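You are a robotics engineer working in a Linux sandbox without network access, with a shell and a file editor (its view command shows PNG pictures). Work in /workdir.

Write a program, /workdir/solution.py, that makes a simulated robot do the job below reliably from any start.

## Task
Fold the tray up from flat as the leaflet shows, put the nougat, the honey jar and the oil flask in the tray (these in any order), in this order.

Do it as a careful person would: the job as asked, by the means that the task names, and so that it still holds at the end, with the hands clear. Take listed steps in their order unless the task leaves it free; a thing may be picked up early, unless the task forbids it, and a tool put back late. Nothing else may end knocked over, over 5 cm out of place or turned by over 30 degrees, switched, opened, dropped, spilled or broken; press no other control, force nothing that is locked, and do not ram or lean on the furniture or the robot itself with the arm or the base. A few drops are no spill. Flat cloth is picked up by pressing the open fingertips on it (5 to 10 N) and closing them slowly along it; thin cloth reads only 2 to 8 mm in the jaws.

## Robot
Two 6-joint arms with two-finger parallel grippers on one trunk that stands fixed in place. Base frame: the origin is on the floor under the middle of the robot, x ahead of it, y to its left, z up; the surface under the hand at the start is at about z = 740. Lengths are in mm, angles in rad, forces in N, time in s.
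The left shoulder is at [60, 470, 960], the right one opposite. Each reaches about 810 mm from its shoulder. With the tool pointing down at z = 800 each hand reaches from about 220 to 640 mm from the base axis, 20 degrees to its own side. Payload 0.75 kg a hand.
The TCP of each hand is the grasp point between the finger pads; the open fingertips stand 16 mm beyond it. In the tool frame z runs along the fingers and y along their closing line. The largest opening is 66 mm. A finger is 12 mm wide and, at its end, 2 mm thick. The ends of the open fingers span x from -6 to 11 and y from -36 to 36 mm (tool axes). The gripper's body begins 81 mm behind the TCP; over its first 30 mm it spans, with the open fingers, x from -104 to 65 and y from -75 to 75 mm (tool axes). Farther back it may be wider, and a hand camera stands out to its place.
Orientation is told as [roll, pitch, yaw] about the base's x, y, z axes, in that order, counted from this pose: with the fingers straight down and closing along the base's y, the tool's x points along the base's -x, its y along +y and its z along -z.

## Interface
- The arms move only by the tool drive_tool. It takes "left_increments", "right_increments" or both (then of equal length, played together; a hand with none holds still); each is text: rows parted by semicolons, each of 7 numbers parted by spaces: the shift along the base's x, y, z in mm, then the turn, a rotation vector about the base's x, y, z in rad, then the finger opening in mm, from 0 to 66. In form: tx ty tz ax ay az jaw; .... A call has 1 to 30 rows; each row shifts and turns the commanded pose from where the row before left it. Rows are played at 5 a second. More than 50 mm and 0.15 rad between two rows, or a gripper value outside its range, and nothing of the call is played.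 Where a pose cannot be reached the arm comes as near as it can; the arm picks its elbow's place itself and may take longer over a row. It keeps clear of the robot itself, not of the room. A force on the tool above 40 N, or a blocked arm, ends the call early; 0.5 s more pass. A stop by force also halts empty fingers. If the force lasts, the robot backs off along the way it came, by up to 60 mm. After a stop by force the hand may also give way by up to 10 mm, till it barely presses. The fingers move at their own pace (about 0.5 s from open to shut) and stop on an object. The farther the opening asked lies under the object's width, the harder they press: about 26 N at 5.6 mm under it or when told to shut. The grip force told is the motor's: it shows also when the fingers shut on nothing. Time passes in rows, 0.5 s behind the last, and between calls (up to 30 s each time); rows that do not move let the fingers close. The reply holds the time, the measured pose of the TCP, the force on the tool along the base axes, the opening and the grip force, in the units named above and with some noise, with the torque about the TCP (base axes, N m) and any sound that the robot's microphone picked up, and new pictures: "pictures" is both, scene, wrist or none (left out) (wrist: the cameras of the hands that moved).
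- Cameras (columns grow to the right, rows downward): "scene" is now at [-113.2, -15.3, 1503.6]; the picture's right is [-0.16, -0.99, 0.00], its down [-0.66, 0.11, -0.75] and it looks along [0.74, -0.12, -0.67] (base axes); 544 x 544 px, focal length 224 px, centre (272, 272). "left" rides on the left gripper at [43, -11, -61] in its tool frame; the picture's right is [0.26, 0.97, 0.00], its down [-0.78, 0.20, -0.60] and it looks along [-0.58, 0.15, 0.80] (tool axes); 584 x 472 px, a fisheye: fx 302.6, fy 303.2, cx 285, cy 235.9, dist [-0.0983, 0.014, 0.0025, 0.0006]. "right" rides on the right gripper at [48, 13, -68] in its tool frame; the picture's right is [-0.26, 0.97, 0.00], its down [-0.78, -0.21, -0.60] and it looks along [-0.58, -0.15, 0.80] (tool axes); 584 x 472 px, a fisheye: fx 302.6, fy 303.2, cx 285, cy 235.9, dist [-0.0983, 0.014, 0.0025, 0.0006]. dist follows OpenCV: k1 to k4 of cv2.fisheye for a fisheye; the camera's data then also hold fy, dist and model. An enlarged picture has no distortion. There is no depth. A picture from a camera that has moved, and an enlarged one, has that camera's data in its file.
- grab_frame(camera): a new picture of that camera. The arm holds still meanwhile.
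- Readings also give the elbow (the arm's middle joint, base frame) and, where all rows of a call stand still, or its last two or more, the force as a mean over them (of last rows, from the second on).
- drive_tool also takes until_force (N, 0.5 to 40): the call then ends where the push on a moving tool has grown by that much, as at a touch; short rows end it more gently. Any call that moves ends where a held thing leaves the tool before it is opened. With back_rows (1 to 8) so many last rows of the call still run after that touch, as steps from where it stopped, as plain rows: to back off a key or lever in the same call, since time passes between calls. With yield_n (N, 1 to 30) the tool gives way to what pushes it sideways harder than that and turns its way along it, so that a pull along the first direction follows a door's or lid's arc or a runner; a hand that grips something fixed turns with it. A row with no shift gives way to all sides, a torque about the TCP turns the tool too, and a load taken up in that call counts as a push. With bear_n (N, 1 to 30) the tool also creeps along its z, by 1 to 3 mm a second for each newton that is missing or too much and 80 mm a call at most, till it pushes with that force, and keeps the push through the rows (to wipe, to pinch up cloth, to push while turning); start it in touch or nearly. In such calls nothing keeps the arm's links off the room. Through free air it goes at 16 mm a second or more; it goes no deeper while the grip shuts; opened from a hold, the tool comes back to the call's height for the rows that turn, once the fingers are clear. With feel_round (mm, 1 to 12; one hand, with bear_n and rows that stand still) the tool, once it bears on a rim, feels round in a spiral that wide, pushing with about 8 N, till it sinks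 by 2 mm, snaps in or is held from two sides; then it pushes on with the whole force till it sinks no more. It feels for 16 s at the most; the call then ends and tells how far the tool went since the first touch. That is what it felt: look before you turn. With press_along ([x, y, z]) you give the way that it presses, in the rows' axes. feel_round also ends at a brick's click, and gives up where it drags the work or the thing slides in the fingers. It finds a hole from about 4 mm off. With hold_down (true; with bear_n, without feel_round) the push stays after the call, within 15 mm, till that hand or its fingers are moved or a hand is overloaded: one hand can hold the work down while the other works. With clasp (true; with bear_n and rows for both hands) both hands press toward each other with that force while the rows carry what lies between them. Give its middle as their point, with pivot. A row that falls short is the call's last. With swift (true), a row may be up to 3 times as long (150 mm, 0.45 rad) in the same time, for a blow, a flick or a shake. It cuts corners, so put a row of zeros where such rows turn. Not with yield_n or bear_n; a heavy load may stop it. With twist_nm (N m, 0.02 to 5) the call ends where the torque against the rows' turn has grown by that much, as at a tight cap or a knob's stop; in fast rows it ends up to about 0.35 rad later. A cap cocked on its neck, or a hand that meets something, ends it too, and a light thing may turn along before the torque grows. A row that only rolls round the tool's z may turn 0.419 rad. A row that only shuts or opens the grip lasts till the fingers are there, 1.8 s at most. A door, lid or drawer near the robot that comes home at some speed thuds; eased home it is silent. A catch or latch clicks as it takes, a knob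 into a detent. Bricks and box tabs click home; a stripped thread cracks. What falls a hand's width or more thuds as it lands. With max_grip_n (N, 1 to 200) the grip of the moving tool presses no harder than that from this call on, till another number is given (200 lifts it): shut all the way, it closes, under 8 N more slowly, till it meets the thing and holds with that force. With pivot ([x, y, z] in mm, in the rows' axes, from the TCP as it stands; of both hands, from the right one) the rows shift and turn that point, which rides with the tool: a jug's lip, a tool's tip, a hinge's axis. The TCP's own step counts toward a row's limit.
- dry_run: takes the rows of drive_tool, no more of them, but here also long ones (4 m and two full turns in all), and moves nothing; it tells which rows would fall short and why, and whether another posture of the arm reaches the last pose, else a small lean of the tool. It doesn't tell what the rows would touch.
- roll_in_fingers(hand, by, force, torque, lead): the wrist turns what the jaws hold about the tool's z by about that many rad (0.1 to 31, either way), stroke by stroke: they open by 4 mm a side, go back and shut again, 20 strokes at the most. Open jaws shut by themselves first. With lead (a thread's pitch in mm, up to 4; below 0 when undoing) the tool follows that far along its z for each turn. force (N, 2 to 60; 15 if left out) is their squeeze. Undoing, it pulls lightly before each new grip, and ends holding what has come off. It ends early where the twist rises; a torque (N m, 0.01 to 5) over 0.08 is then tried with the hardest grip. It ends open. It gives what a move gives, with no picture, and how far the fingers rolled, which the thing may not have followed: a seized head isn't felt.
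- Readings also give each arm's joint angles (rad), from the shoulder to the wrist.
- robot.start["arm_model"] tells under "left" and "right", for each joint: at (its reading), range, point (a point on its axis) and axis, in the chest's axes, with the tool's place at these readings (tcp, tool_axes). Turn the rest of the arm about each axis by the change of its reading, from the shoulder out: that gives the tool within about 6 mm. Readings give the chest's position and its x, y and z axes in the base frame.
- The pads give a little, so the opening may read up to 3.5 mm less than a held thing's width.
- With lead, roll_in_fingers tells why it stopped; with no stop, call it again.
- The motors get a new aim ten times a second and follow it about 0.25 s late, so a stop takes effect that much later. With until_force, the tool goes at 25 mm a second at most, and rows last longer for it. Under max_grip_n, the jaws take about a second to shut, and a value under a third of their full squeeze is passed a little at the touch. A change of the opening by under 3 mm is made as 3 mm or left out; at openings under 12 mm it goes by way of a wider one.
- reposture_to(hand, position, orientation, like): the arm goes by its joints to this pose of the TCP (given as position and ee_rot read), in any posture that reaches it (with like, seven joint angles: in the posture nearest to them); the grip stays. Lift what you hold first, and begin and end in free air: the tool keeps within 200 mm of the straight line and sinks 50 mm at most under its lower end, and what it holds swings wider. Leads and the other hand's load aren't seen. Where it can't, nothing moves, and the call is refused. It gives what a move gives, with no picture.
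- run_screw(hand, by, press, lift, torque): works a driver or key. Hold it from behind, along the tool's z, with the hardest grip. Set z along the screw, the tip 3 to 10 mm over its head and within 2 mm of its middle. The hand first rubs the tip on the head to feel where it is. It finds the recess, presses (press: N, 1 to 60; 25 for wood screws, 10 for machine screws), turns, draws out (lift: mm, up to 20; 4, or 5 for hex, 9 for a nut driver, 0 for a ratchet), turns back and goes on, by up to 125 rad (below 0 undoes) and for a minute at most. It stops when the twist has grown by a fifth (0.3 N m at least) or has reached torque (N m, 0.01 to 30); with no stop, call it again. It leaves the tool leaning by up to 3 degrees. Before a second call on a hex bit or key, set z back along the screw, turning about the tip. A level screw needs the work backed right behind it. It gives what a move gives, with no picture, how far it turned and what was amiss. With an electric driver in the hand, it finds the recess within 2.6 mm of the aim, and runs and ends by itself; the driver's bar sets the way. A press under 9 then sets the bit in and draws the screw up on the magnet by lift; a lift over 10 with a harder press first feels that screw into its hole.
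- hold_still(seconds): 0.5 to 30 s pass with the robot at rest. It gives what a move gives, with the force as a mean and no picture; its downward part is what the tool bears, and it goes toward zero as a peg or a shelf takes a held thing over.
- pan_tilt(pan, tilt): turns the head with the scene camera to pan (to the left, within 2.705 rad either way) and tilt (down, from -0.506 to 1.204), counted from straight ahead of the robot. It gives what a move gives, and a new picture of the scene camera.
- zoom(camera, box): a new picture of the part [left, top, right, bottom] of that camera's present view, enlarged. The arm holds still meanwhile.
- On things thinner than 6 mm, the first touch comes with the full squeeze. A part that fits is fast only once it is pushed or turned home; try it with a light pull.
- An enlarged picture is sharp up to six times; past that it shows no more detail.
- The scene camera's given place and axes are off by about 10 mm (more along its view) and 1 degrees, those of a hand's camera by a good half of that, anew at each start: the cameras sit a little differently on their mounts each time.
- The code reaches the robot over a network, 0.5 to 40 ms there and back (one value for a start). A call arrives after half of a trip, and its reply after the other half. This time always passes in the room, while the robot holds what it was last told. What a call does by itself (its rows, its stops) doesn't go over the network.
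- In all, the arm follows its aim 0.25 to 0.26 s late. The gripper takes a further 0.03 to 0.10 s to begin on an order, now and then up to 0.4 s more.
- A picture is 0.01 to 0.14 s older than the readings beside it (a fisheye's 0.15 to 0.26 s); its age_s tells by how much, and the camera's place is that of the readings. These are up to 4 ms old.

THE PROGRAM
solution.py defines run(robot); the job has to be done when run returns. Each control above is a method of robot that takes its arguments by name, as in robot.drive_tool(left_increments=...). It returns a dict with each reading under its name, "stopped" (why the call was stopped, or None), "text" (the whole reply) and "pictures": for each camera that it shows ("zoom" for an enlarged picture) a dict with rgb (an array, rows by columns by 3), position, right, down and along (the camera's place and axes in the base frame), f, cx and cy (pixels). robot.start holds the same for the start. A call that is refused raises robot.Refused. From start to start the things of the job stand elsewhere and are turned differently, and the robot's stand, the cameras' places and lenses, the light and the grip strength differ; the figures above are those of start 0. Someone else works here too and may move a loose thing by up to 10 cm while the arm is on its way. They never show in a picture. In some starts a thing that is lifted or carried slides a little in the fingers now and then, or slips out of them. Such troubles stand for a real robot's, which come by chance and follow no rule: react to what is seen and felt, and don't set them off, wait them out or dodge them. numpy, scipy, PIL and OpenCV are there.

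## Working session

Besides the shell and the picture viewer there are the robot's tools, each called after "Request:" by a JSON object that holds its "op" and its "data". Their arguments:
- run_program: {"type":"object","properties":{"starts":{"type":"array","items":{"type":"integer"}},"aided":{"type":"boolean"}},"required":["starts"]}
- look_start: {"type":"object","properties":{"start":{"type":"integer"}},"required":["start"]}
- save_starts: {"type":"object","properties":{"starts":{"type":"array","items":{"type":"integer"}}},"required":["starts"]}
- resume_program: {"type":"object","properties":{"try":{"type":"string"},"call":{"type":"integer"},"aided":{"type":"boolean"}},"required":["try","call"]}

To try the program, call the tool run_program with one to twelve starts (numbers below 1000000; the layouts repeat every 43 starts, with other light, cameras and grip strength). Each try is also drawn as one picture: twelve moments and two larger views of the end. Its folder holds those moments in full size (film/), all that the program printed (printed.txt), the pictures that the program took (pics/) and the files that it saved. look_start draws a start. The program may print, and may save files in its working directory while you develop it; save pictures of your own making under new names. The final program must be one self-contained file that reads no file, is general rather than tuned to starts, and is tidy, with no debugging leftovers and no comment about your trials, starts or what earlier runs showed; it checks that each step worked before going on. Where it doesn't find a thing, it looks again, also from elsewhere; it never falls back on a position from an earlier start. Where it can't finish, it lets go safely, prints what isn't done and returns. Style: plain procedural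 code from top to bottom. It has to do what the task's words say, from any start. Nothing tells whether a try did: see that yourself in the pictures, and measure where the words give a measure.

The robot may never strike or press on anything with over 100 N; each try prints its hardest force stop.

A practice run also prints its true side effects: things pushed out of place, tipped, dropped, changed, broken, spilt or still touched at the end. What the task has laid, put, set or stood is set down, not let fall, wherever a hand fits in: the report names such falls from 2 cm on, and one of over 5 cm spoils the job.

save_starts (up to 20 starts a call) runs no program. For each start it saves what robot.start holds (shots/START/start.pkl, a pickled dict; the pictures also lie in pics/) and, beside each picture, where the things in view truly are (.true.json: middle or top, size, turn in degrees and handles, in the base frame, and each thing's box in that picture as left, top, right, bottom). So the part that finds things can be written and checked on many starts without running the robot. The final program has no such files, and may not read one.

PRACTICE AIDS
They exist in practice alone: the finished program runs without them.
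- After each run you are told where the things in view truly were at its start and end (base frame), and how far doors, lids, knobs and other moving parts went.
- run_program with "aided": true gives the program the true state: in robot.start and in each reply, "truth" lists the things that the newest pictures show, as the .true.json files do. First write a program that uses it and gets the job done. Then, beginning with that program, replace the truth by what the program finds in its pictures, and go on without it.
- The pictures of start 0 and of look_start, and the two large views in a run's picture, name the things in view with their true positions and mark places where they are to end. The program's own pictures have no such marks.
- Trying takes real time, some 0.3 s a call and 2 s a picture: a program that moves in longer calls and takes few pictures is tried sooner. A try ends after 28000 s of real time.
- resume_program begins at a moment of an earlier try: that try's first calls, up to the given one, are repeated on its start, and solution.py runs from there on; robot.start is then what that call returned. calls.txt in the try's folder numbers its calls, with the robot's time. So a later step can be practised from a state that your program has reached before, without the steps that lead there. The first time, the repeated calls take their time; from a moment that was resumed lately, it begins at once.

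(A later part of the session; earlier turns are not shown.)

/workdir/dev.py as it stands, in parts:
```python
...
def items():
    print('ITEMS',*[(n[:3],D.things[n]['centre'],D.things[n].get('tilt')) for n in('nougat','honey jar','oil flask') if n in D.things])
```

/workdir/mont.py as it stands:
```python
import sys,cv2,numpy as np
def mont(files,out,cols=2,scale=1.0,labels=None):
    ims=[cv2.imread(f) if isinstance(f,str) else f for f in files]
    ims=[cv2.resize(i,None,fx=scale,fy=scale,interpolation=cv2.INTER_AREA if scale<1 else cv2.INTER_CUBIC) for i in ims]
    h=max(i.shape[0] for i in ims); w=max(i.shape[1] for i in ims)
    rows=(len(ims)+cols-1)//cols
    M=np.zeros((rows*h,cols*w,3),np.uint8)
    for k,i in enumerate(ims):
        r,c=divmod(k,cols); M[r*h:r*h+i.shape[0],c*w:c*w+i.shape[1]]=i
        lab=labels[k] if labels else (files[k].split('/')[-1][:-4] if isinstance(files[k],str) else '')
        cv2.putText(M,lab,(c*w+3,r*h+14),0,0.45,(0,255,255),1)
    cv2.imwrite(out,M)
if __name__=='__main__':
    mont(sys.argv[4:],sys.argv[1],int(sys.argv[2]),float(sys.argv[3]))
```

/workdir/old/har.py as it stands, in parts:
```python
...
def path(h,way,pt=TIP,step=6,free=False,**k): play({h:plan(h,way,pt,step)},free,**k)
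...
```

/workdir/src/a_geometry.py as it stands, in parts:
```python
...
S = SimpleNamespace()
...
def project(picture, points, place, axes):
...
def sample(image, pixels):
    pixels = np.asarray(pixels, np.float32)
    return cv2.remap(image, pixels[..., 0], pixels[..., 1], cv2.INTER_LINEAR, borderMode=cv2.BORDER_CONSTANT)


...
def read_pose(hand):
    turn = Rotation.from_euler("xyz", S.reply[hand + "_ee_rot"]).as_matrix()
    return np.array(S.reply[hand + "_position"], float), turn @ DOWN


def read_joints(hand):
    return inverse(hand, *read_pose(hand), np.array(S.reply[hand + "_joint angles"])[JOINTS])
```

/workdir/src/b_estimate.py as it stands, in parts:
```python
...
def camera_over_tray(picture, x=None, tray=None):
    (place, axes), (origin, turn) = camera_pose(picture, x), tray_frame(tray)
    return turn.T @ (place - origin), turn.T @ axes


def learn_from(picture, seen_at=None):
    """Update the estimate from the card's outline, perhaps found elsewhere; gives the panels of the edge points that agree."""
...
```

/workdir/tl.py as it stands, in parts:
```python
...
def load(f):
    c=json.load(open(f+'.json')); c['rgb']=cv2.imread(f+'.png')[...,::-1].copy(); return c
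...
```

```bash
cd /workdir; cat src/e_items.py src/h_carry.py; cat lg.sh ed.py; cat tmp/calls.py
```

```text
# ---------------------------------------------------------------- finding the three things

# Each colour's ranges of log(green / red), log(blue / green) and log(red), all less those of the table's wood.
COLOURS = {"wood": ((-0.15, 0.14), (-0.25, 0.25), (-9, 9)), "light": ((0.1, 9), (-0.1, 9), (0.1, 9)),
           "dark": ((0.2, 9), (0.15, 9), (-9, -0.2)), "gold": ((0, 0.15), (-9, -0.27), (-9, 9)),
           "amber": ((-0.22, 0), (-9, -0.3), (-9, 9)), "green": ((0.16, 9), (-9, -0.05), (-9, 0.3)),
           "red": ((-9, -0.25), (0.1, 9), (-9, 9))}


def rounds(*rings):
    """Points on level circles, each given by its radius and height."""
    return np.array([about(2, turn) @ [radius, 0, z] for radius, z in rings for turn in range(0, 360, 15)])


def oblongs(*rings):
    """The corners of level rectangles, each given by its half length, half width and height."""
    return np.array([(a * x, b * y, z) for x, y, z in rings for a in (1, -1) for b in (1, -1)], float)


NOUGAT = SimpleNamespace(
    name="nougat", height=32, radius=34, width=46, hold=9, grip=4.5, berth=195, side=1, slot=63, turns=range(0, 180, 4),
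    parts=((("red",), [oblongs((10.5, 5.5, 31)) + [0, y, 0] for y in (16.5, -16.5)]),
           (("light", "red"), [oblongs((25, 19, 0), (29, 18, 5), (24, 23, 5), (29, 18, 27), (24, 23, 27),
                                               (25, 19, 32))])))
JAR = SimpleNamespace(
    name="honey jar", height=65, radius=26, width=52, hold=30, grip=25, berth=235, side=1, slot=-9, turns=[0],
    parts=((("gold",), [rounds((25, 65), (25, 56))]), (("gold", "amber"), [rounds((26, 2), (26, 50), (25, 65))])))
FLASK = SimpleNamespace(
    name="oil flask", height=127, radius=20, width=39, hold=58, grip=25, berth=300, side=-1, slot=-72, turns=[0],
    parts=((("green",), [rounds((19.5, 2), (19.5, 78), (9, 104))]), (("dark",), [rounds((10, 112), (10, 127))])))
ITEMS = (NOUGAT, JAR, FLASK)


def shows(picture, *colours):
    """Where a picture shows one of these colours."""
    if "hues" not in picture:
        red, green, blue = np.log(cv2.GaussianBlur(picture["rgb"].astype(np.float32), (0, 0), 1) + 6).transpose(2, 0, 1)
        hues, wood = np.dstack([green - red, blue - green, red]), card_or_wood(picture["rgb"]) < 0
        picture["hues"] = hues - (np.median(hues[wood], 0) if wood.any() else 0)
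    return np.any([cv2.inRange(picture["hues"], *zip(*COLOURS[colour])) for colour in colours], 0)


def match(picture, item, near, cell):
    """The best fit of an item's coloured parts within 20 cells of a place: its score up to 1, its place and its turn."""
    lens, half, size = camera_pose(picture)[0] - [*near, TABLE_Z], int(90 / cell), 2 * int(90 / cell) + 1
    grid = near + cell * np.dstack(np.mgrid[-half - 20:half + 21, -half - 20:half + 21])
    scores = np.zeros((len(item.turns), 41, 41))
    for colours, hulls in item.parts:
        height = np.mean([hull[:, 2].mean() for hull in hulls])
        seen = map_of(picture, shows(picture, *colours), height, grid)
        for score, turn in zip(scores, item.turns):
            inside = np.zeros((size, size), np.float32)
            for hull in hulls:
                rays = hull @ about(2, turn).T - lens
                cells = (lens + rays * (height - lens[2]) / np.minimum(rays[:, 2:], -1))[:, 1::-1] / cell + half
                cv2.fillConvexPoly(inside, cv2.convexHull(np.round(cells * 8).astype(np.int32)), 1, shift=3)
            ring = cv2.dilate(inside, np.ones((2 * int(5 / cell) + 1,) * 2)) - inside
            score += cv2.matchTemplate(seen, inside / (inside.sum() + 1) - ring / (ring.sum() + 1), cv2.TM_CCORR)
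    scores = cv2.GaussianBlur(scores.transpose(1, 2, 0).copy(), (0, 0), 1).reshape(41, 41, -1) / len(item.parts)
    row, column, turn = np.unravel_index(scores.argmax(), scores.shape)
    return scores.max(), near + cell * (np.array([row, column]) - 20), item.turns[turn]


def spot(picture, item, allowed):
    """Look for an item over the allowed cells of the table; notes its place and tells whether it is there."""
    colours, hulls = item.parts[0]
    blobs = cv2.GaussianBlur(map_of(picture, shows(picture, *colours), hulls[0][:, 2].mean()), (0, 0), 4) * allowed
    fits = [(0, None, 0)]
    for _ in range(3):
        near = MAP.reshape(-1, 2)[blobs.argmax()]
        if blobs.max() > 0.03:
            fits.append(match(picture, item, near, 2))
        blobs[np.linalg.norm(MAP - near, axis=2) < 45] = 0
    score, at, turn = max(fits, key=lambda fit: fit[0])
    if score > 0.15 and picture["camera"] in HANDS:
        score, at, turn = match(picture, item, at, 1)
    DEBUG('spot', item.name, picture['camera'], round(score, 2), at, turn, [round(f[0], 2) for f in fits[1:]])
    if score > 0.22:
        item.at, item.turn = at, turn
    return score > 0.22


def map_room(pictures):
    """For each cell, how far it lies from the table's edges and from the large things that stand on it."""
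    bare = np.any([map_of(picture, shows(picture, "wood")) > 0.5 for picture in pictures], 0)
    u, v = np.abs(in_tray(MAP)).transpose(2, 0, 1)
    bare = (bare | (u < 245) & (v < 135) | (MAP[..., 0] < 330)).astype(np.uint8)
    bare = cv2.morphologyEx(cv2.medianBlur(bare, 5), cv2.MORPH_CLOSE, cv2.getStructuringElement(cv2.MORPH_ELLIPSE, (23, 23)))
    return CELL * (cv2.distanceTransform(bare, cv2.DIST_L2, 5) - cv2.distanceTransform(1 - bare, cv2.DIST_L2, 5))


def survey():
    """Find the three things with the head camera; for those it misses, look again from the hands."""
    stand_by(*HANDS)
    follow_tray()
    pictures = [enlarged((230, 760), ys) for ys in ((-60, 640), (-640, 60))]
    S.room = map_room(pictures)
    table = (abs(MAP[..., 0] - 490) < 300) & (abs(MAP[..., 1]) < 640) & (S.room > -40)
    missing = [item for item in ITEMS if not any(spot(picture, item, table) for picture in pictures[::item.side])]
    for x, y in ((380, 300), (380, 80), (500, 300), (330, 450)):
        for hand in HANDS:
            if missing:
                travel(hand, [goal([x, y * SIDE[hand], 230], pointing(-30 * SIDE[hand], 15))], frame=TABLE)
                picture = photograph(hand)
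                missing = [item for item in missing if not spot(picture, item, table)]
                stand_by(hand)
    if missing:
        raise Trouble("the %s is not to be seen" % missing[0].name)


# ---------------------------------------------------------------- carrying the three things

GRIPPER = np.array([(x, y, -97) for x in np.linspace(-104, 60, 7) for y in np.linspace(-75, 75, 6)] + [(70, 0, -70)]
                   + [(x * (5 + back / 5), y * (36 + back * 0.46), -back)
                      for x in (1, -1) for y in (1, -1) for back in range(0, 81, 16)])
AIR = 185


def gap_to_others(item, points):
    """How far the nearest of these points stays from the other two things."""
    return min(np.maximum(np.linalg.norm(points[:, :2] - other.at, axis=1) - other.radius,
                          points[:, 2] - other.height).min() for other in ITEMS if other is not item)


def crowding(item, at, axes):
    """A cost for how near the open gripper comes to anything else, with its fingertips at this pose."""
    points = at + GRIPPER @ axes.T
    gaps = [gap_to_others(item, points), (on_map(S.room, points) + 0.3 * points[:, 2]).min(),
            np.maximum(points[:, 0] - 185, points[:, 2] - 100).min()]
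    if S.x[crease(WALL[1])] > 45:
        from_walls = abs((abs(in_tray(points)) - [114, HALF_WIDTH]).max(1))
        gaps.append(np.maximum(from_walls, points[:, 2] - 55).min())
    return np.maximum(0, 20 - np.array(gaps)).sum() / 4


def heading(hand, at):
    x, y = at[:2] - S.arm[hand].points[1][:2]
    return np.degrees(np.arctan2(y, x))


def grips(item, leans):
    """The ways to take an item, as hand, yaw and lean, the best first."""
    ways, at = [], np.r_[item.at, item.hold]
    yaws = [(yaw, 0) for yaw in range(-120, 121, 15)]
    if item is NOUGAT:
        yaws = [(item.turn + half + askew, abs(askew) / 5) for half in (-180, 0) for askew in (0, -10, 10, -20, 20)]
    for hand in HANDS:
        for yaw, cost in yaws:
            ways += [(cost + abs(lean - 8) / 10 + abs(yaw - heading(hand, at)) / 90 - SIDE[hand] * at[1] / 100
                      + crowding(item, at, pointing(yaw, lean)), hand, yaw, lean) for lean in leans if abs(yaw) < 150]
    return [way[1:] for way in sorted(ways)]


def parking_places(item, hand, lean):
    """Free places beside the bench, as cost, place and yaw."""
    for x in range(340, 601, 20):
        for y in (465, 490, 515):
            at = np.array([x, y * SIDE[hand], item.hold], float)
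            if on_map(S.room, at)[0] > item.radius + 35:
                gap = gap_to_others(item, at[None] * [1, 1, 0]) - item.radius
                cost = np.linalg.norm(at[:2] - item.at) / 200 + abs(y - 490) / 50 + max(0, 90 - gap) / 10
                yield cost + crowding(item, at, pointing(0, lean)), at, 0


def tray_places(item, hand, lean):
    """Free places in the tray, as cost, place and yaw; the fingers close across the tray."""
    (origin, turn), yaw = tray_frame(), np.degrees(S.x[TRAY][2]) - 90 - 90 * SIDE[hand]
    for u in np.arange(-72, 73, 9):
        for v in (0, -12, 12):
            at = origin * [1, 1, 0] + turn @ [u, v, item.hold + CARD]
            gap = gap_to_others(item, at[None] * [1, 1, 0]) - item.radius
            if abs(u) + item.radius < 100 and gap > 3:
                yield abs(u - item.slot) / 20 + abs(v) / 6 + max(0, 10 - gap) + crowding(item, at, pointing(yaw, lean)), at, yaw


def plan_move(item, places):
    """The best way to take an item that lets the same hand set it down on one of these places."""
    def in_reach(hand, at, yaw, lean):
        return all(reaches(hand, np.r_[at[:2], z], pointing(yaw, lean), TIP, TABLE) for z in (item.hold, AIR))

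    for hand, yaw, lean in grips(item, (15, 25) if places is tray_places else range(-10, 51, 10)):
        if in_reach(hand, item.at, yaw, lean):
            for _, place, last_yaw in sorted(places(item, hand, lean), key=lambda way: way[0])[:25]:
                if in_reach(hand, place, last_yaw, lean):
                    return SimpleNamespace(hand=hand, yaw=yaw, lean=lean, place=place, last_yaw=last_yaw)
    return None


def swing(hand, at, yaw, lean, step):
    """Move a hand level to a place, turning it by way of straight ahead and never through its wrist's stop."""
    start, axes = aimed(hand, frame=TABLE)
    first = np.degrees(np.arctan2(-axes[0, 1], axes[1, 1]))
    middle = goal((start + at) / 2, pointing((first + yaw) / 2, lean))
    return travel(hand, [middle, goal(at, pointing(yaw, lean))], TIP, step, TABLE)


def approach(item, places):
    """Bring a hand over an item until its camera shows it right under the fingers; gives the plan for moving it."""
    hand = None
    for _ in range(4):
        plan, planned, turn = plan_move(item, places), item.at, item.turn
        if not plan or hand == OTHER[plan.hand]:
            return None
        hand = plan.hand
        swing(hand, np.r_[item.at, AIR], plan.yaw, plan.lean, 30)
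        for _ in range(3):
            hover = np.r_[item.at, item.height + 22]
            arrive(hand, hover, pointing(plan.yaw, plan.lean), TIP, 3, TABLE)
            seen = spot(photograph(hand), item, np.linalg.norm(MAP - item.at, axis=2) < 150)
            if not seen or np.linalg.norm(item.at - planned) > 25 or abs((item.turn - turn + 90) % 180 - 90) > 8:
                break
            if np.linalg.norm(item.at - hover[:2]) < 5:
                return plan
        rise(hand, AIR, frame=TABLE)
        if not seen:
            break
    return None


def holds(hand, item):
    return item.width - 8 < width(hand) < item.width + 14 and grip_force(hand) > 1


def take(item, plan):
    hand, axes = plan.hand, pointing(plan.yaw, plan.lean)
    arrive(hand, np.r_[item.at, item.height + 8], axes, TIP, 1.5, TABLE)
    travel(hand, [goal(np.r_[item.at, item.hold])], TIP, 6, TABLE)
    if felt(hand)[2] > 10 or where(hand, frame=TABLE)[0][2] > item.hold + 12:
        return False
    arrive(hand, np.r_[item.at, item.hold], axes, TIP, 2, TABLE)
    work(hand, [goal(jaw=item.width + 9, rows=2), goal(jaw=0, rows=8)], max_grip_n=item.grip)
    for _ in range(8):
        before = width(hand)
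        wait()
        if before - width(hand) < 0.4:
            break
    settle(hand, free=True)
    state('took g%.1f' % grip_force(hand), hand)
    return holds(hand, item)


def carry(item, plan):
    """Take a held item to its place, no higher than the way there asks, and stand it down; tells if it stayed held."""
    hand, axes = plan.hand, pointing(plan.last_yaw, plan.lean)
    start = where(hand, frame=TABLE)[0]
    track = np.linspace(start[:2], plan.place[:2], 30)
    tops = [other.height for other in ITEMS if other is not item
            and np.linalg.norm(track - other.at, axis=1).min() < other.radius + 85]
    if S.x[crease(WALL[1])] > 45 and (abs(in_tray(track)) < [200, 150]).all(1).any():
        tops.append(WALL_HEIGHT + CARD)
    high = start[2] + 22 + max(tops + [CARD])
    place = plan.place + [0, 0, start[2] - item.hold - 1.5]
    S.carrying = True
    travel(hand, [goal(np.r_[start[:2], high])], TIP, 10, TABLE)
    if holds(hand, item):
        arrive(hand, np.r_[start[:2], high], pointing(plan.yaw, plan.lean), TIP, 6, TABLE)
        swing(hand, np.r_[place[:2], high], plan.last_yaw, plan.lean, 16)
    if holds(hand, item):
        arrive(hand, np.r_[place[:2], high], axes, TIP, 2, TABLE)
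        travel(hand, [goal(place + [0, 0, 8])], TIP, 8, TABLE)
    held = holds(hand, item)
    if held:
        arrive(hand, place, axes, TIP, 2, TABLE)
        item.at = place[:2]
    S.carrying = False
    state('set %s' % held, hand)
    return held


def move_item(item, places):
    """Move an item to one of these places; the next survey shows whether it got there."""
    plan = approach(item, places)
    DEBUG('plan', item.name, plan)
    if plan:
        if take(item, plan):
            carry(item, plan)
        travel(plan.hand, [goal(jaw=item.width + 16, rows=4)], max_grip_n=200)
        rise(plan.hand, AIR, frame=TABLE)


def in_the_way(item):
    """Whether an item stands where the blank is yet to slide, or where the hands work while they fold."""
    gaps = [(abs(in_tray(item.at, tray)) - [232, 120]).max() for tray in np.linspace(S.x[TRAY], BENCH, 8)]
    return min(gaps) < item.berth - 140 or (abs(in_tray(item.at, BENCH)) < [440, item.berth]).all()


def clear_bench():
    for _ in range(9):
        survey()
        crowd = [item for item in ITEMS if in_the_way(item)]
        if not crowd:
            return
        for item in crowd[::-1]:
            if plan_move(item, parking_places):
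                move_item(item, parking_places)
                break
    raise Trouble("the %s is in the way of folding" % crowd[0].name)


def is_packed(item):
    return (abs(in_tray(item.at)) < [98, 54]).all()


def fill_tray():
    for _ in range(12):
        survey()
        item = next((item for item in ITEMS if not is_packed(item)), None)
        if item is None:
            return
        move_item(item, tray_places if plan_move(item, tray_places) else parking_places)
    raise Trouble("the %s is not in the tray" % item.name)
f=$(find runs/$1* -name log.txt|head -1); awk -v a=$2 -v b=$3 '$1>=a && $1<=b' $f
def sub(f,a,b):
    f='src/'+f+'.py' if '.' not in f else f
    s=open(f).read(); assert s.count(a)==1,(f,a,s.count(a)); open(f,'w').write(s.replace(a,b))
import pickle,sys,glob
f=open(glob.glob(f'runs/{sys.argv[1]}*/calls.pkl')[0],'rb'); a,b=int(sys.argv[2]),int(sys.argv[3]); h=sys.argv[4]
while True:
    try: n,k,args,out=pickle.load(f)
    except EOFError: break
    if a<=n<=b: print(n,k,[x[:5] for x in args],out.get(h+'_position'),out.get(h+'_wrist_force'),out.get(h+'_width'),out.get('stopped') or '')
```

```bash
cd /workdir; ls runs | tail -8; ls runs/062*; cat runs/062*/printed.txt | head -80; sh lg.sh 062 495 570
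```

```text
060_start16
060_start17
060_start3
060_start4
060_start8
061_start11
061_start3
062_start3
calls.pkl
calls.txt
film
film.png
flap.pkl
log.txt
pics
printed.txt
solution.py
held #456 t600 tip [-39 -67  30] F [ 1 -1 21] w 2.0 F=90 | tray 381 -5 91 
loose #479 t633  F=91 Li=8 | tray 381 -5 91 
shape [47.  2. 10.] : #494 t663  LF=88 Lo=47 Lt=1 Li=10 | tray 381 -5 92 
CHECKPOINT flap 495
roll 90 #510 t677 tip [93  1 59] F [3 2 4] w 54.4 LN=89 LF=90 Lo=86 Lt=71 Li=22 | tray 381 -5 92 
roll 105 #512 t679 tip [108   1  49] F [5 2 7] w 32.6 N=84 LN=98 Lo=88 Lt=79 | tray 381 -5 92 
roll 120 #514 t680 tip [105   1  41] F [4 3 6] w 32.6 LN=89 Lo=89 Lt=76 Li=45 | tray 381 -5 92 
  # 515 row 4 (left hand): the held thing left the tool; the commanded pose is now
roll 135 #518 t683 tip [104   2  32] F [-1  0 -1] w 30.8 Lt=77 Li=61 | tray 381 -5 92 
  # 519 row 3 (left hand): the held thing left the tool; the commanded pose is now
roll 150 #522 t687 tip [105  -1  27] F [5 5 4] w 27.6 Lo=88 Lt=76 Li=73 | tray 382 -6 91 
roll 158 #524 t688 tip [107  -1  21] F [5 4 4] w 24.4 Lt=77 Li=81 | tray 382 -6 91 
tilt 5 g20 #527 t691 tip [116  -2  20] F [-9 -9 -2] w 9.0 Lo=90 Lt=67 Li=112 | tray 382 -8 91 
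rocked g21 #536 t699 tip [113  -2  13] F [ 6  5 25] w 9.6 Lt=69 Li=111 | tray 382 -8 91 
rocked g22 #551 t714 tip [114  -3  15] F [ 6  8 26] w 9.6  | tray 382 -7 91 
rocked g22 #564 t726 tip [116  -3  12] F [ 7  7 28] w 9.6  | tray 380 -4 90 
end #569 t732  LN=87 LF=88 Lo=52 Lt=44 Li=67 | tray 380 -4 90 
496 roll_end l n7 aim 205 0 75 err 1.2 2.7 0.7 rot 0.6 -0.3 0.1 F 0 0 0 | 2 4 2 jaw 54 54.0 0 
497 roll_end l n6 aim 141 0 80 err 2.0 -0.1 -2.6 rot 0.2 0.0 0.2 F 0 0 0 | 3 3 1 jaw 54 54.0 0 
498 roll_end l n1 aim 141 0 80 err 0.4 -0.2 -2.2 rot 0.0 -0.2 0.1 F 0 0 0 | 1 0 -3 jaw 54 54.0 0 
499 roll_end l n1 aim 141 0 80 err -0.7 -0.4 -0.0 rot -0.0 0.2 0.0 F 0 0 0 | -2 -4 -3 jaw 54 54.0 0 
500 roll_end l n3 aim 110 0 82 err 1.8 -1.3 -0.4 rot -0.0 -0.3 0.1 F 0 0 0 | 5 4 1 jaw 54 53.6 0 
501 roll_end l n1 aim 110 0 82 err 1.4 -1.3 -0.4 rot -0.0 -0.2 -0.1 F 0 0 0 | 2 -2 2 jaw 54 53.6 0 
502 roll_end l n2 aim 100 0 77 err 1.4 -1.6 0.2 rot 0.1 -0.1 0.3 F 0 0 0 | 7 5 4 jaw 54 53.2 0 
503 roll_end l n1 aim 100 0 77 err 0.5 -1.8 -0.4 rot -0.2 0.0 0.3 F 0 0 0 | 2 -2 3 jaw 54 53.2 0 
504 roll_end l n1 aim 93 0 69 err 0.9 -1.7 1.5 rot -0.2 0.5 0.5 F 0 0 0 | 7 4 3 jaw 54 53.4 0 
505 roll_end l n1 aim 93 0 69 err -2.8 -1.9 0.2 rot -0.3 0.3 0.2 F 0 0 0 | 7 4 3 jaw 54 53.6 0 
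506 roll_end l n1 aim 93 0 69 err -2.7 -1.1 0.9 rot -0.1 0.0 -0.0 F 0 0 0 | -2 -4 -2 jaw 54 53.6 0 
507 roll_end l n1 aim 93 0 69 err -2.1 -0.8 1.6 rot -0.1 0.0 -0.0 F 0 0 0 | -4 -6 -0 jaw 54 54.0 0 
508 roll_end l n1 aim 92 0 60 err -1.9 0.3 3.7 rot -0.3 0.8 0.1 F 0 0 0 | -1 -1 5 jaw 54 54.6 1 
509 roll_end l n1 aim 92 0 60 err 0.3 0.6 -1.8 rot 0.1 -0.2 0.2 F 0 0 0 | 3 2 4 jaw 54 54.4 1 
511 roll_end l n4 aim 107 0 50 err 0.9 1.0 -0.8 rot 0.1 -0.2 0.2 F 0 0 0 | 5 2 7 jaw 33 32.6 0 
513 roll_end l n4 aim 105 0 43 err 0.2 0.9 -2.0 rot 0.4 -0.3 -0.3 F 0 0 0 | 4 3 6 jaw 31 32.6 0 
517 roll_end l n4 aim 105 0 34 err -0.3 2.4 -2.9 rot 0.3 -0.2 -0.3 F 0 0 0 | -1 0 -1 jaw 31 30.8 3 
521 roll_end l n4 aim 106 0 25 err -0.8 -0.6 2.0 rot -0.3 0.4 0.0 F 0 0 0 | 5 5 4 jaw 28 27.6 1 
523 roll_end l n4 aim 108 0 19 err -0.5 -0.9 2.0 rot -0.1 0.4 0.1 F 0 0 0 | 5 4 4 jaw 25 24.4 1 
525 roll_end l n5 aim 108 0 19 err 4.5 -1.9 1.4 rot -0.0 -0.6 0.2 F 0 0 0 | 5 3 10 jaw 0 8.6 19 
526 roll_end l n5 aim 120 0 18 err -4.1 -1.9 1.5 rot -0.4 0.7 0.2 F 0 0 0 | -9 -9 -2 jaw 0 9.0 20 
528 lean_on l n1 aim 112 -2 20 err -0.1 -0.0 0.0 rot -0.1 0.1 0.0 F 0 0 -25 -2 -2 18| -6 -4 1 jaw 0 9.0 20 
529 lean_on l n1 aim 112 -2 20 err -0.0 -0.1 0.1 rot -0.1 0.1 0.0 F 0 0 -25 -3 -3 11| -4 -3 9 jaw 0 9.2 20 
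530 lean_on l n1 aim 112 -2 20 err 0.1 -0.2 0.3 rot -0.3 0.3 0.0 F 0 0 -25 -3 -3 4| -4 -1 12 jaw 0 9.2 20 
531 lean_on l n1 aim 112 -2 20 err 0.2 -0.4 0.3 rot -0.3 0.3 0.0 F 0 0 -25 -3 -3 -3| -5 -4 22 jaw 0 9.2 20 
532 lean_on l n1 aim 112 -2 20 err 0.3 -0.4 0.3 rot -0.4 0.3 -0.1 F 0 0 -25 -3 -3 -6| -4 -4 21 jaw 0 9.2 20 
533 catch_tabs l n4 aim 112 -2 20 err 0.6 -0.6 -5.6 rot -0.2 -0.1 -0.1 F 0 0 -25 -3 -3 -8| 4 4 27 jaw 0 8.6 18 
534 catch_tabs l n4 aim 112 -2 20 err 1.0 -0.5 -6.4 rot -0.1 -0.1 0.1 F 0 0 -25 -3 -3 -7| 5 3 25 jaw 0 8.8 19 
535 catch_tabs l n4 aim 112 -2 20 err 1.8 -0.2 -6.8 rot 0.3 0.3 0.3 F 0 0 -25 -3 -3 -7| 6 5 25 jaw 0 9.6 21 
537 ease_off l n2 aim 113 -2 13 err -0.3 0.2 -0.3 rot 0.1 0.1 -0.2 F 0 0 -2 -0 -0 -1| 1 2 11 jaw 0 9.6 20 
538 ease_off l n2 aim 113 -2 13 err 0.4 0.9 -2.4 rot 0.1 -0.2 -0.2 F 0 0 0 | -3 -2 1 jaw 14 14.0 1 
539 catch_tabs l n3 aim 114 -1 14 err -1.3 4.4 -4.5 rot 0.5 -0.3 0.1 F 0 0 0 | -7 -6 -5 jaw 14 14.0 1 
540 catch_tabs l n1 aim 114 -1 14 err -1.3 4.1 -0.6 rot 0.2 0.1 -0.4 F 0 0 0 | -8 -5 -5 jaw 14 14.0 1 
541 catch_tabs l n1 aim 114 -1 14 err -1.4 2.9 0.1 rot -0.1 0.1 -0.5 F 0 0 0 | 0 3 -1 jaw 14 14.2 1 
542 catch_tabs l n1 aim 114 -1 14 err -1.4 -0.5 2.2 rot -0.2 0.1 -0.2 F 0 0 0 | 1 6 1 jaw 14 14.0 1 
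543 catch_tabs l n8 aim 112 -2 16 err -0.3 -0.9 0.2 rot -0.0 -0.0 -0.2 F 0 0 0 | 1 5 1 jaw 0 9.0 22 
544 lean_on l n1 aim 112 -3 16 err -0.0 -0.0 0.1 rot -0.1 0.1 -0.1 F 0 0 -25 0 0 18| 1 6 8 jaw 0 9.0 22 
545 lean_on l n1 aim 112 -3 16 err 0.2 -0.2 0.2 rot 0.1 0.1 -0.2 F 0 0 -25 0 0 11| -2 3 16 jaw 0 9.0 22 
546 lean_on l n1 aim 112 -3 16 err 0.3 -0.3 0.2 rot -0.0 0.1 -0.2 F 0 0 -25 0 0 4| -3 1 21 jaw 0 9.0 22 
547 lean_on l n1 aim 112 -3 16 err 0.5 -0.4 0.3 rot -0.1 -0.0 -0.2 F 0 0 -25 0 0 1| -5 -1 26 jaw 0 9.0 22 
548 catch_tabs l n4 aim 112 -3 16 err 0.9 -0.2 -0.5 rot 0.2 -0.1 -0.4 F 0 0 -25 0 0 3| 3 6 22 jaw 0 8.4 22 
549 catch_tabs l n4 aim 112 -3 16 err 1.4 -0.3 -0.8 rot 0.1 0.1 -0.1 F 0 0 -25 0 0 1| 2 6 23 jaw 0 8.6 22 
550 catch_tabs l n4 aim 112 -3 16 err 2.1 -0.2 -1.0 rot 0.3 0.1 0.0 F 0 0 -25 0 0 -1| 6 8 26 jaw 0 9.6 22 
552 ease_off l n2 aim 114 -3 15 err -0.2 0.3 -0.3 rot 0.0 0.2 -0.2 F 0 0 -2 0 0 -0| -6 -3 7 jaw 0 9.6 22 
553 ease_off l n2 aim 114 -3 15 err 1.1 -0.5 -1.1 rot -0.1 -0.1 -0.1 F 0 0 0 | -2 0 2 jaw 14 14.2 2 
554 catch_tabs l n3 aim 115 -3 14 err -0.7 0.5 -1.1 rot 0.1 -0.2 -0.1 F 0 0 0 | -11 -6 -6 jaw 14 14.6 3 
555 catch_tabs l n8 aim 115 -3 13 err -0.1 0.2 0.5 rot 0.0 0.3 -0.3 F 0 0 0 | -10 -5 -2 jaw 0 9.0 22 
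556 lean_on l n1 aim 114 -3 13 err 0.2 -0.0 -0.1 rot -0.0 0.1 -0.2 F 0 0 -25 -2 -1 18| -8 -4 0 jaw 0 9.0 22 
557 lean_on l n1 aim 114 -3 13 err 0.3 -0.0 -0.4 rot -0.1 0.2 -0.4 F 0 0 -25 -4 -2 11| -7 -3 -1 jaw 0 9.0 22 
558 lean_on l n1 aim 114 -3 13 err 0.5 -0.1 -0.4 rot -0.2 0.2 -0.4 F 0 0 -25 -4 -2 4| -8 -5 8 jaw 0 9.0 22 
559 lean_on l n1 aim 114 -3 13 err 0.6 -0.2 -0.3 rot -0.2 0.2 -0.4 F 0 0 -25 -6 -3 -3| -4 -1 17 jaw 0 9.0 22 
560 lean_on l n1 aim 114 -3 13 err 0.6 -0.2 -0.0 rot -0.3 0.2 -0.3 F 0 0 -25 -6 -3 -9| -3 -0 20 jaw 0 9.0 22 
561 catch_tabs l n4 aim 114 -3 13 err 1.2 -0.4 -0.4 rot -0.5 0.5 -0.4 F 0 0 -25 -6 -3 -13| 5 6 29 jaw 0 8.4 22 
562 catch_tabs l n4 aim 114 -3 13 err 1.5 -0.4 -1.1 rot -0.2 0.4 -0.7 F 0 0 -25 -5 -2 -10| 5 6 28 jaw 0 8.6 22 
563 catch_tabs l n4 aim 114 -3 13 err 2.0 -0.3 -1.5 rot 0.0 0.4 -0.5 F 0 0 -25 -5 -2 -7| 7 7 28 jaw 0 9.6 22 
565 ease_off l n2 aim 116 -3 12 err -0.7 0.2 -0.4 rot 0.1 0.0 0.0 F 0 0 -2 -0 -0 -1| 1 4 6 jaw 0 9.6 22 
566 ease_off l n2 aim 116 -3 12 err 0.8 -0.9 -1.1 rot 0.1 0.2 0.2 F 0 0 0 | -4 -0 0 jaw 14 14.0 0 
567 let_go l n3 aim 116 -3 15 err 2.3 -4.4 0.1 rot -0.2 0.3 0.2 F 0 0 0 | -3 -2 -4 jaw 39 39.2 1 
568 rise l n7 aim 119 -7 100 err 2.2 -2.9 0.0 rot 0.1 -0.4 0.3 F 0 0 0 | -1 -0 -3 jaw 39 38.8 0 
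```

```bash
cd /workdir; cat runs/059*14*/printed.txt | head -120; python3 - <<'E'
import json
T=json.load(open('shots/3/000_scene.true.json')) if __import__('os').path.exists('shots/3/000_scene.true.json') else None
print(T)
E
ls shots/3 shots/3/*
```

```text
top #242 t268 tip [-24  31  28] F [13  1 31] w 52.4 N=142 F=75 LN=-18 RN=-18 | tray 386 0 91 
back #246 t274 tip [-24  89  85] F [ 0  0 -5] w 52.3 N=85 LN=-6 RN=-6 | tray 386 1 92 
cracked #261 t300 tip [111  11  18] F [4 2 2] w 29.0 LN=97 | tray 387 2 91 
ironed g1.2 #268 t315 tip [78 54 31] F [4 4 2] w 24.6 N=90 LN=149 | tray 387 2 91 
ear #274 t322  N=81 LN=88 | tray 387 2 91 
cracked #281 t332 tip [113 -14  21] F [3 4 2] w 28.6 LF=94 | tray 387 2 91 
ironed g1.0 #288 t348 tip [ 82 -60  32] F [-1 -6 -4] w 26.1 F=84 LF=146 | tray 387 2 92 
ear #294 t354  F=75 LF=86 | tray 387 2 92 
cracked #308 t380 tip [-111    6   18] F [-4  3  3] w 28.3 N=82 RN=97 | tray 387 0 91 
ironed g1.3 #315 t395 tip [-77  55  32] F [-3  2  1] w 24.4 N=89 RN=150 | tray 387 0 91 
ear #321 t401  N=82 RN=88 | tray 387 0 91 
cracked #326 t410 tip [-115   -9   18] F [-4  5  1] w 29.1 F=73 RN=92 RF=91 | tray 387 0 91 
ironed g0.6 #333 t427 tip [-82 -58  31] F [ 0  0 -3] w 26.1 F=86 RN=88 RF=146 | tray 387 0 91 
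ear #339 t433  F=75 RF=84 | tray 387 0 91 
CHECKPOINT ears 341
held #359 t459 tip [-39 -66  28] F [ 2 -2 20] w 2.0 F=91 | tray 386 2 92 
loose #381 t486  Li=8 | tray 386 2 92 
shape [48.  1.  8.] : #397 t517  LF=88 Lo=48 Lt=1 Li=10 | tray 385 1 92 
  # 412 row 3 (left hand): the held thing left the tool; the commanded pose is now
roll 158 #416 t538 tip [108   0  22] F [4 5 3] w 22.8 N=86 LN=90 LF=90 Lo=90 Lt=99 Li=59 | tray 386 0 92 
tilt 5 g26 #419 t542 tip [122  -1  20] F [-3 -3  4] w 8.8 N=85 Lt=71 Li=109 | tray 388 -2 92 
  # 425 heard: click, click
rocked g27 #428 t549 tip [114  -1  19] F [ 5  3 25] w 9.4 N=87 Lt=82 Li=98 | tray 387 -1 92 
shape [ 89.  78. 101.] : #436 t556  Li=97 | tray 387 -1 92 
seated #450 t571 tip [114   2  56] F [-3 -3 29] w 60.2 Lt=86 Li=94 | tray 386 0 92 
shape [ 89.  78. 101.] : #455 t578   | tray 385 1 92 
held #481 t611 tip [ 42 -67  26] F [-4 -3 22] w 2.0  | tray 394 14 92 
loose #505 t639  Ri=6 | tray 393 14 92 
shape [47.  2.  9.] : #520 t669  RF=88 Ro=48 Rt=1 Ri=9 | tray 393 15 92 
roll 158 #541 t692 tip [-107   -2   25] F [-3  2  2] w 23.4 RN=90 RF=90 Ro=90 Rt=99 Ri=56 | tray 393 16 92 
tilt 5 g27 #544 t695 tip [-122   -2   24] F [-2  0 10] w 8.8 Rt=70 Ri=110 | tray 394 17 92 
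  # 550 heard: click, click
rocked g27 #553 t702 tip [-113   -2   23] F [-3  2 26] w 9.5 Rt=82 Ri=99 | tray 394 17 92 
shape [ 94.  78. 101.] : #561 t710  N=89 Ri=98 | tray 394 17 92 
seated #576 t725 tip [-111   23   21] F [ 8 -4 16] w 58.9  | tray 393 17 92 
shape [ 90.  78. 101.] : #581 t732   | tray 393 17 92 
CHECKPOINT folded 586
None
shots/3/start.pkl

shots/3:
pics
start.pkl

shots/3/pics:
000_left.json
000_left.png
000_left.true.json
000_right.json
000_right.png
000_right.true.json
000_scene.json
000_scene.png
000_scene.true.json
```

```bash
cd /workdir; python3 - <<'E'
import json
T=json.load(open('shots/3/pics/000_scene.true.json'))
T=T if isinstance(T,list) else T.get('things',T)
for t in T:
    if t['name'].startswith('tray') and ('ear' not in t['name']): print({k:v for k,v in t.items() if k!='box'})
E
cat ortho.py | head -30; cat tl.py; ls runs/062_start3/pics | head -40
```

```text
{'name': 'tray', 'centre': [253.0, -65.0, 741.0], 'size': [236.0, 133.0, 3.0], 'yaw': 77.0, 'tilt': 0, 'foot_top_z': [740.0, 743.0]}
{'name': 'tray inside', 'top': [249.0, -64.0, 743.0], 'size': [192.0, 106.0], 'yaw': 77.0}
{'name': 'tray right inner wall', 'centre': [298.0, 134.0, 741.0], 'handles': [[302.0, 151.0, 741.0]], 'moves': 'turns', 'axis': [0.97, -0.22, 0.0], 'pivot': [292.0, 108.0, 741.0], 'now': 0.0, 'shut_open': [90.0, 0.0]}
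{'name': 'tray right wall top', 'centre': [292.0, 105.0, 741.0], 'moves': 'turns', 'axis': [0.97, -0.22, 0.0], 'pivot': [291.0, 102.0, 741.0], 'now': 0.0, 'shut_open': [90.0, 0.0]}
{'name': 'tray right outer wall', 'centre': [285.0, 76.0, 741.0], 'moves': 'turns', 'axis': [0.97, -0.22, 0.0], 'pivot': [279.0, 50.0, 741.0], 'now': 0.0, 'shut_open': [90.0, 0.0]}
{'name': 'tray front wall', 'centre': [343.0, -86.0, 741.0], 'moves': 'turns', 'axis': [-0.22, -0.97, 0.0], 'pivot': [317.0, -80.0, 741.0], 'now': 0.0, 'shut_open': [90.0, 0.0]}
{'name': 'tray left outer wall', 'centre': [220.0, -207.0, 741.0], 'moves': 'turns', 'axis': [-0.97, 0.22, 0.0], 'pivot': [226.0, -181.0, 741.0], 'now': 0.0, 'shut_open': [90.0, 0.0]}
{'name': 'tray left wall top', 'centre': [214.0, -236.0, 741.0], 'moves': 'turns', 'axis': [-0.97, 0.22, 0.0], 'pivot': [214.0, -232.0, 741.0], 'now': 0.0, 'shut_open': [90.0, 0.0]}
{'name': 'tray left inner wall', 'centre': [207.0, -264.0, 741.0], 'handles': [[203.0, -282.0, 741.0]], 'moves': 'turns', 'axis': [-0.97, 0.22, 0.0], 'pivot': [213.0, -239.0, 741.0], 'now': 0.0, 'shut_open': [90.0, 0.0]}
{'name': 'tray back wall', 'centre': [162.0, -45.0, 741.0], 'moves': 'turns', 'axis': [0.22, 0.97, 0.0], 'pivot': [188.0, -51.0, 741.0], 'now': 0.0, 'shut_open': [90.0, 0.0]}
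exec(open('tl.py').read())
from mont import mont
ims=[];labs=[]
for s in map(int,sys.argv[1:]):
    r=pickle.load(open(f'shots/{s}/start.pkl','rb')); p=r['pictures']['scene']
    X,Y=np.meshgrid(np.arange(900,50,-4.),np.arange(850,-850,-4.),indexing='ij')
    im=sample(p['rgb'],project(p,np.stack([X,Y,0*X+740],-1),*stated_camera(p)))[...,::-1].copy()
    P=lambda x,y:(int((850-y)/4),int((900-x)/4))
    cv2.rectangle(im,P(520,420),P(260,-420),(0,255,0),1)
    for h in(1,-1): cv2.circle(im,P(60,470*h),550//4,(255,255,0),1)
    for n,t in things(s).items():
        if not n.startswith('tray') and 'centre' in t: cv2.circle(im,P(*t['centre'][:2]),3,(255,0,255),-1)
    ims.append(im);labs.append(str(s))
mont(ims,'tmp/m.png',4,1,labs)
import glob,json,pickle,sys,time
exec(''.join(open(f).read() for f in sorted(glob.glob('src/[a-y]_*.py'))))
np.set_printoptions(precision=2,suppress=True,linewidth=200)
def load(f):
    c=json.load(open(f+'.json')); c['rgb']=cv2.imread(f+'.png')[...,::-1].copy(); return c
def things(s):
    T={}
    for c in ['scene','left','right']:
        for t in json.load(open(f'shots/{s}/pics/000_{c}.true.json'))['things']: T[t['name']]=t
    return T
def boot(s):
    S.reply=pickle.load(open(f'shots/{s}/start.pkl','rb')); S.arm={h:arm_model(h) for h in HANDS}; start_estimate()
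def DEBUG(*a): S.dbg=a
497_right.json
497_right.png
504_zoom.json
504_zoom.png
508_left.json
508_left.png
528_zoom.json
528_zoom.png
532_left.json
532_left.png
543_left.json
543_left.png
544_zoom.json
544_zoom.png
561_zoom.json
561_zoom.png
563_zoom.json
563_zoom.png
565_zoom.json
565_zoom.png
569_zoom.json
569_zoom.png
573_zoom.json
573_zoom.png
575_zoom.json
575_zoom.png
578_zoom.json
578_zoom.png
587_zoom.json
587_zoom.png
603_zoom.json
603_zoom.png
616_zoom.json
616_zoom.png
621_zoom.json
621_zoom.png
```

```bash
cd /workdir; python3 mont.py tmp/m.png 3 0.7 runs/062_start3/pics/{565,573,575,578,587,616}_zoom.png; python3 -c "
import cv2
print(cv2.imread('tmp/m.png').shape)"; cat mont.py
```

```text
(762, 1143, 3)
import sys,cv2,numpy as np
def mont(files,out,cols=2,scale=1.0,labels=None):
    ims=[cv2.imread(f) if isinstance(f,str) else f for f in files]
    ims=[cv2.resize(i,None,fx=scale,fy=scale,interpolation=cv2.INTER_AREA if scale<1 else cv2.INTER_CUBIC) for i in ims]
    h=max(i.shape[0] for i in ims); w=max(i.shape[1] for i in ims)
    rows=(len(ims)+cols-1)//cols
    M=np.zeros((rows*h,cols*w,3),np.uint8)
    for k,i in enumerate(ims):
        r,c=divmod(k,cols); M[r*h:r*h+i.shape[0],c*w:c*w+i.shape[1]]=i
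        lab=labels[k] if labels else (files[k].split('/')[-1][:-4] if isinstance(files[k],str) else '')
        cv2.putText(M,lab,(c*w+3,r*h+14),0,0.45,(0,255,255),1)
    cv2.imwrite(out,M)
if __name__=='__main__':
    mont(sys.argv[4:],sys.argv[1],int(sys.argv[2]),float(sys.argv[3]))
```

View /workdir/tmp/m.png

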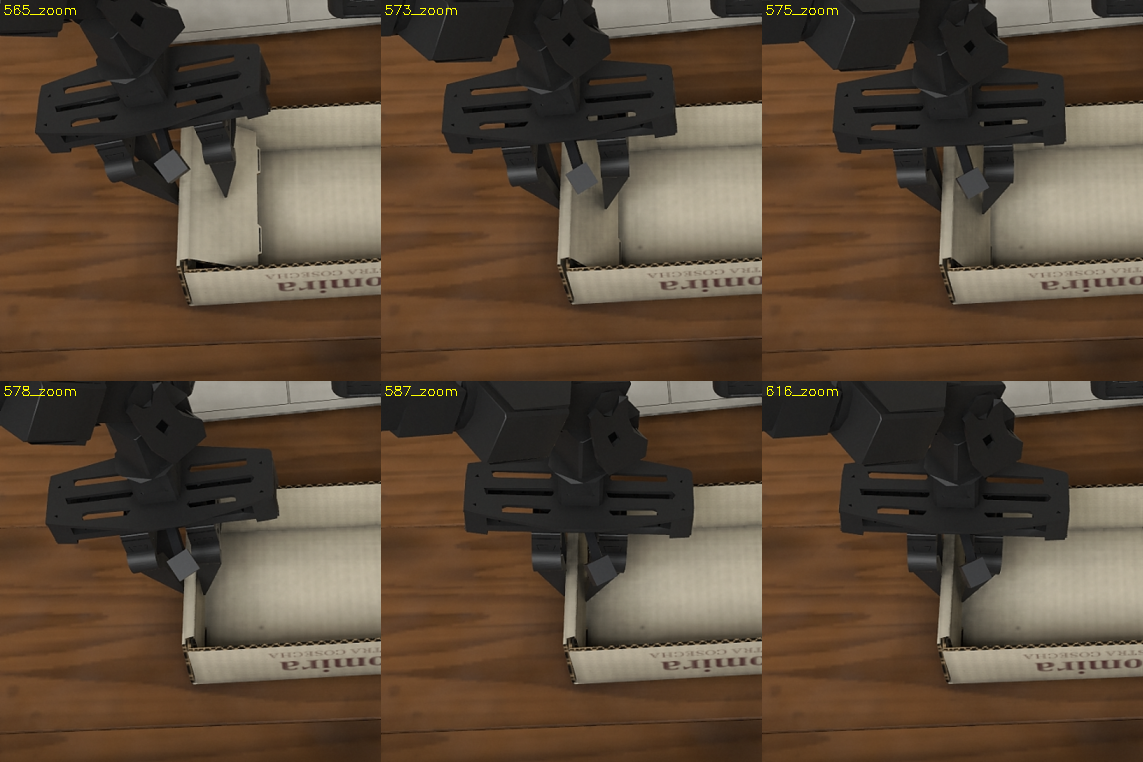

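```bash
cd /workdir; cat > tmp/slot.py <<'E'
exec(open('tl.py').read())
d=pickle.load(open('runs/061_start3/slid.pkl','rb')); d.pop('n'); d.pop('D'); d.pop('items'); vars(S).update(d)
calls=[]
f=open('runs/061_start3/calls.pkl','rb')
while True:
    try: calls.append(pickle.load(f))
    except EOFError: break
g=[(n,a['camera'],o) for n,k,a,o in calls if k=='grab_frame' and 160<n<184]
print([(n,c) for n,c,o in g])
fs=sorted(glob.glob('runs/061_start3/pics/*_left.json'))
from mont import mont
ims=[]
for n,c,o in g:
    if c!='left': continue
    S.reply=o; q=read_joints('left'); P=read_pose('left'); cam=P[0]+P[1]@S.mount['left'][0]
    f=min(fs,key=lambda f:np.linalg.norm(np.array(json.load(open(f))['position'])-cam))
    p=load(f[:-5]); p['camera']='left'; p['joints']=q
    learn_from(p)
    pl,ax=camera_over_tray(p); print(n,f,pl)
    row=[]
    for u0 in (100,218):
        U,V=np.meshgrid(np.arange(u0,u0+25,0.1),np.arange(10,60,0.1))
        im=sample(p['rgb'],project(p,np.dstack([U,V,0*U+3]),pl,ax))[...,::-1].copy()
        for k in range(0,25,5): cv2.line(im,(k*10,0),(k*10,12),(0,0,255),1)
        for k in range(0,50,10): cv2.line(im,(0,k*10),(12,k*10),(0,0,255),1)
        row.append(im)
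    ims.append(np.hstack(row))
mont(ims,'tmp/m.png',3,0.8,[str(i) for i in range(len(ims))])
E
python3 tmp/slot.py
```

```text
[(161, 'left'), (163, 'right'), (166, 'left'), (168, 'right'), (171, 'left'), (173, 'right'), (176, 'left'), (178, 'right')]Traceback (most recent call last):
  File "/workdir/tmp/slot.py", line 15, in <module>
    S.reply=o; q=read_joints('left'); P=read_pose('left'); cam=P[0]+P[1]@S.mount['left'][0]
                 ~~~~~~~~~~~^^^^^^^^
  File "<string>", line 125, in read_joints
  File "<string>", line 120, in read_pose
KeyError: 'left_ee_rot'
```

View /workdir/tmp/m.png

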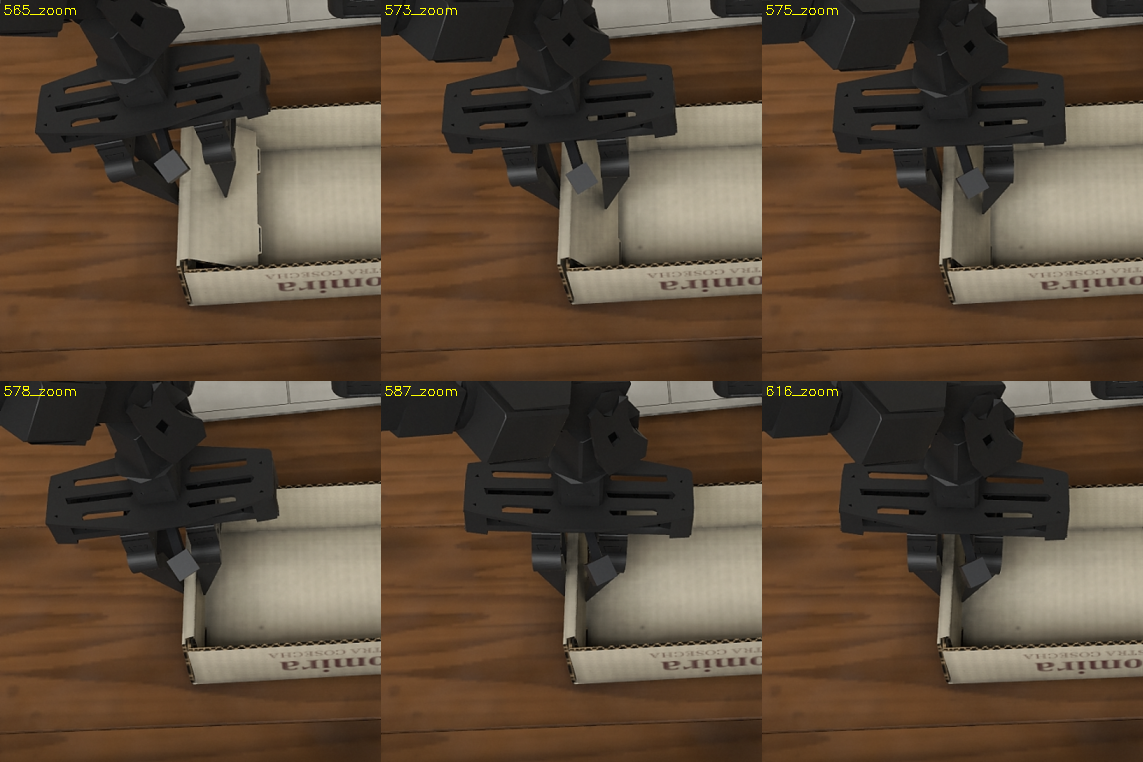

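```bash
cd /workdir; sed -i "s/g=\[(n,a\['camera'\],o) for/g=[(n,a['camera'],calls[n-2][3]) for/" tmp/slot.py; python3 tmp/slot.py
```

```text
[(161, 'left'), (163, 'right'), (166, 'left'), (168, 'right'), (171, 'left'), (173, 'right'), (176, 'left'), (178, 'right')]
161 runs/061_start3/pics/189_left.json [225.68  36.47 163.77]
166 runs/061_start3/pics/194_left.json [130.57  33.14 174.49]
171 runs/061_start3/pics/199_left.json [148.49  69.13 166.99]
176 runs/061_start3/pics/205_left.json [147.64 -50.36 165.02]
```

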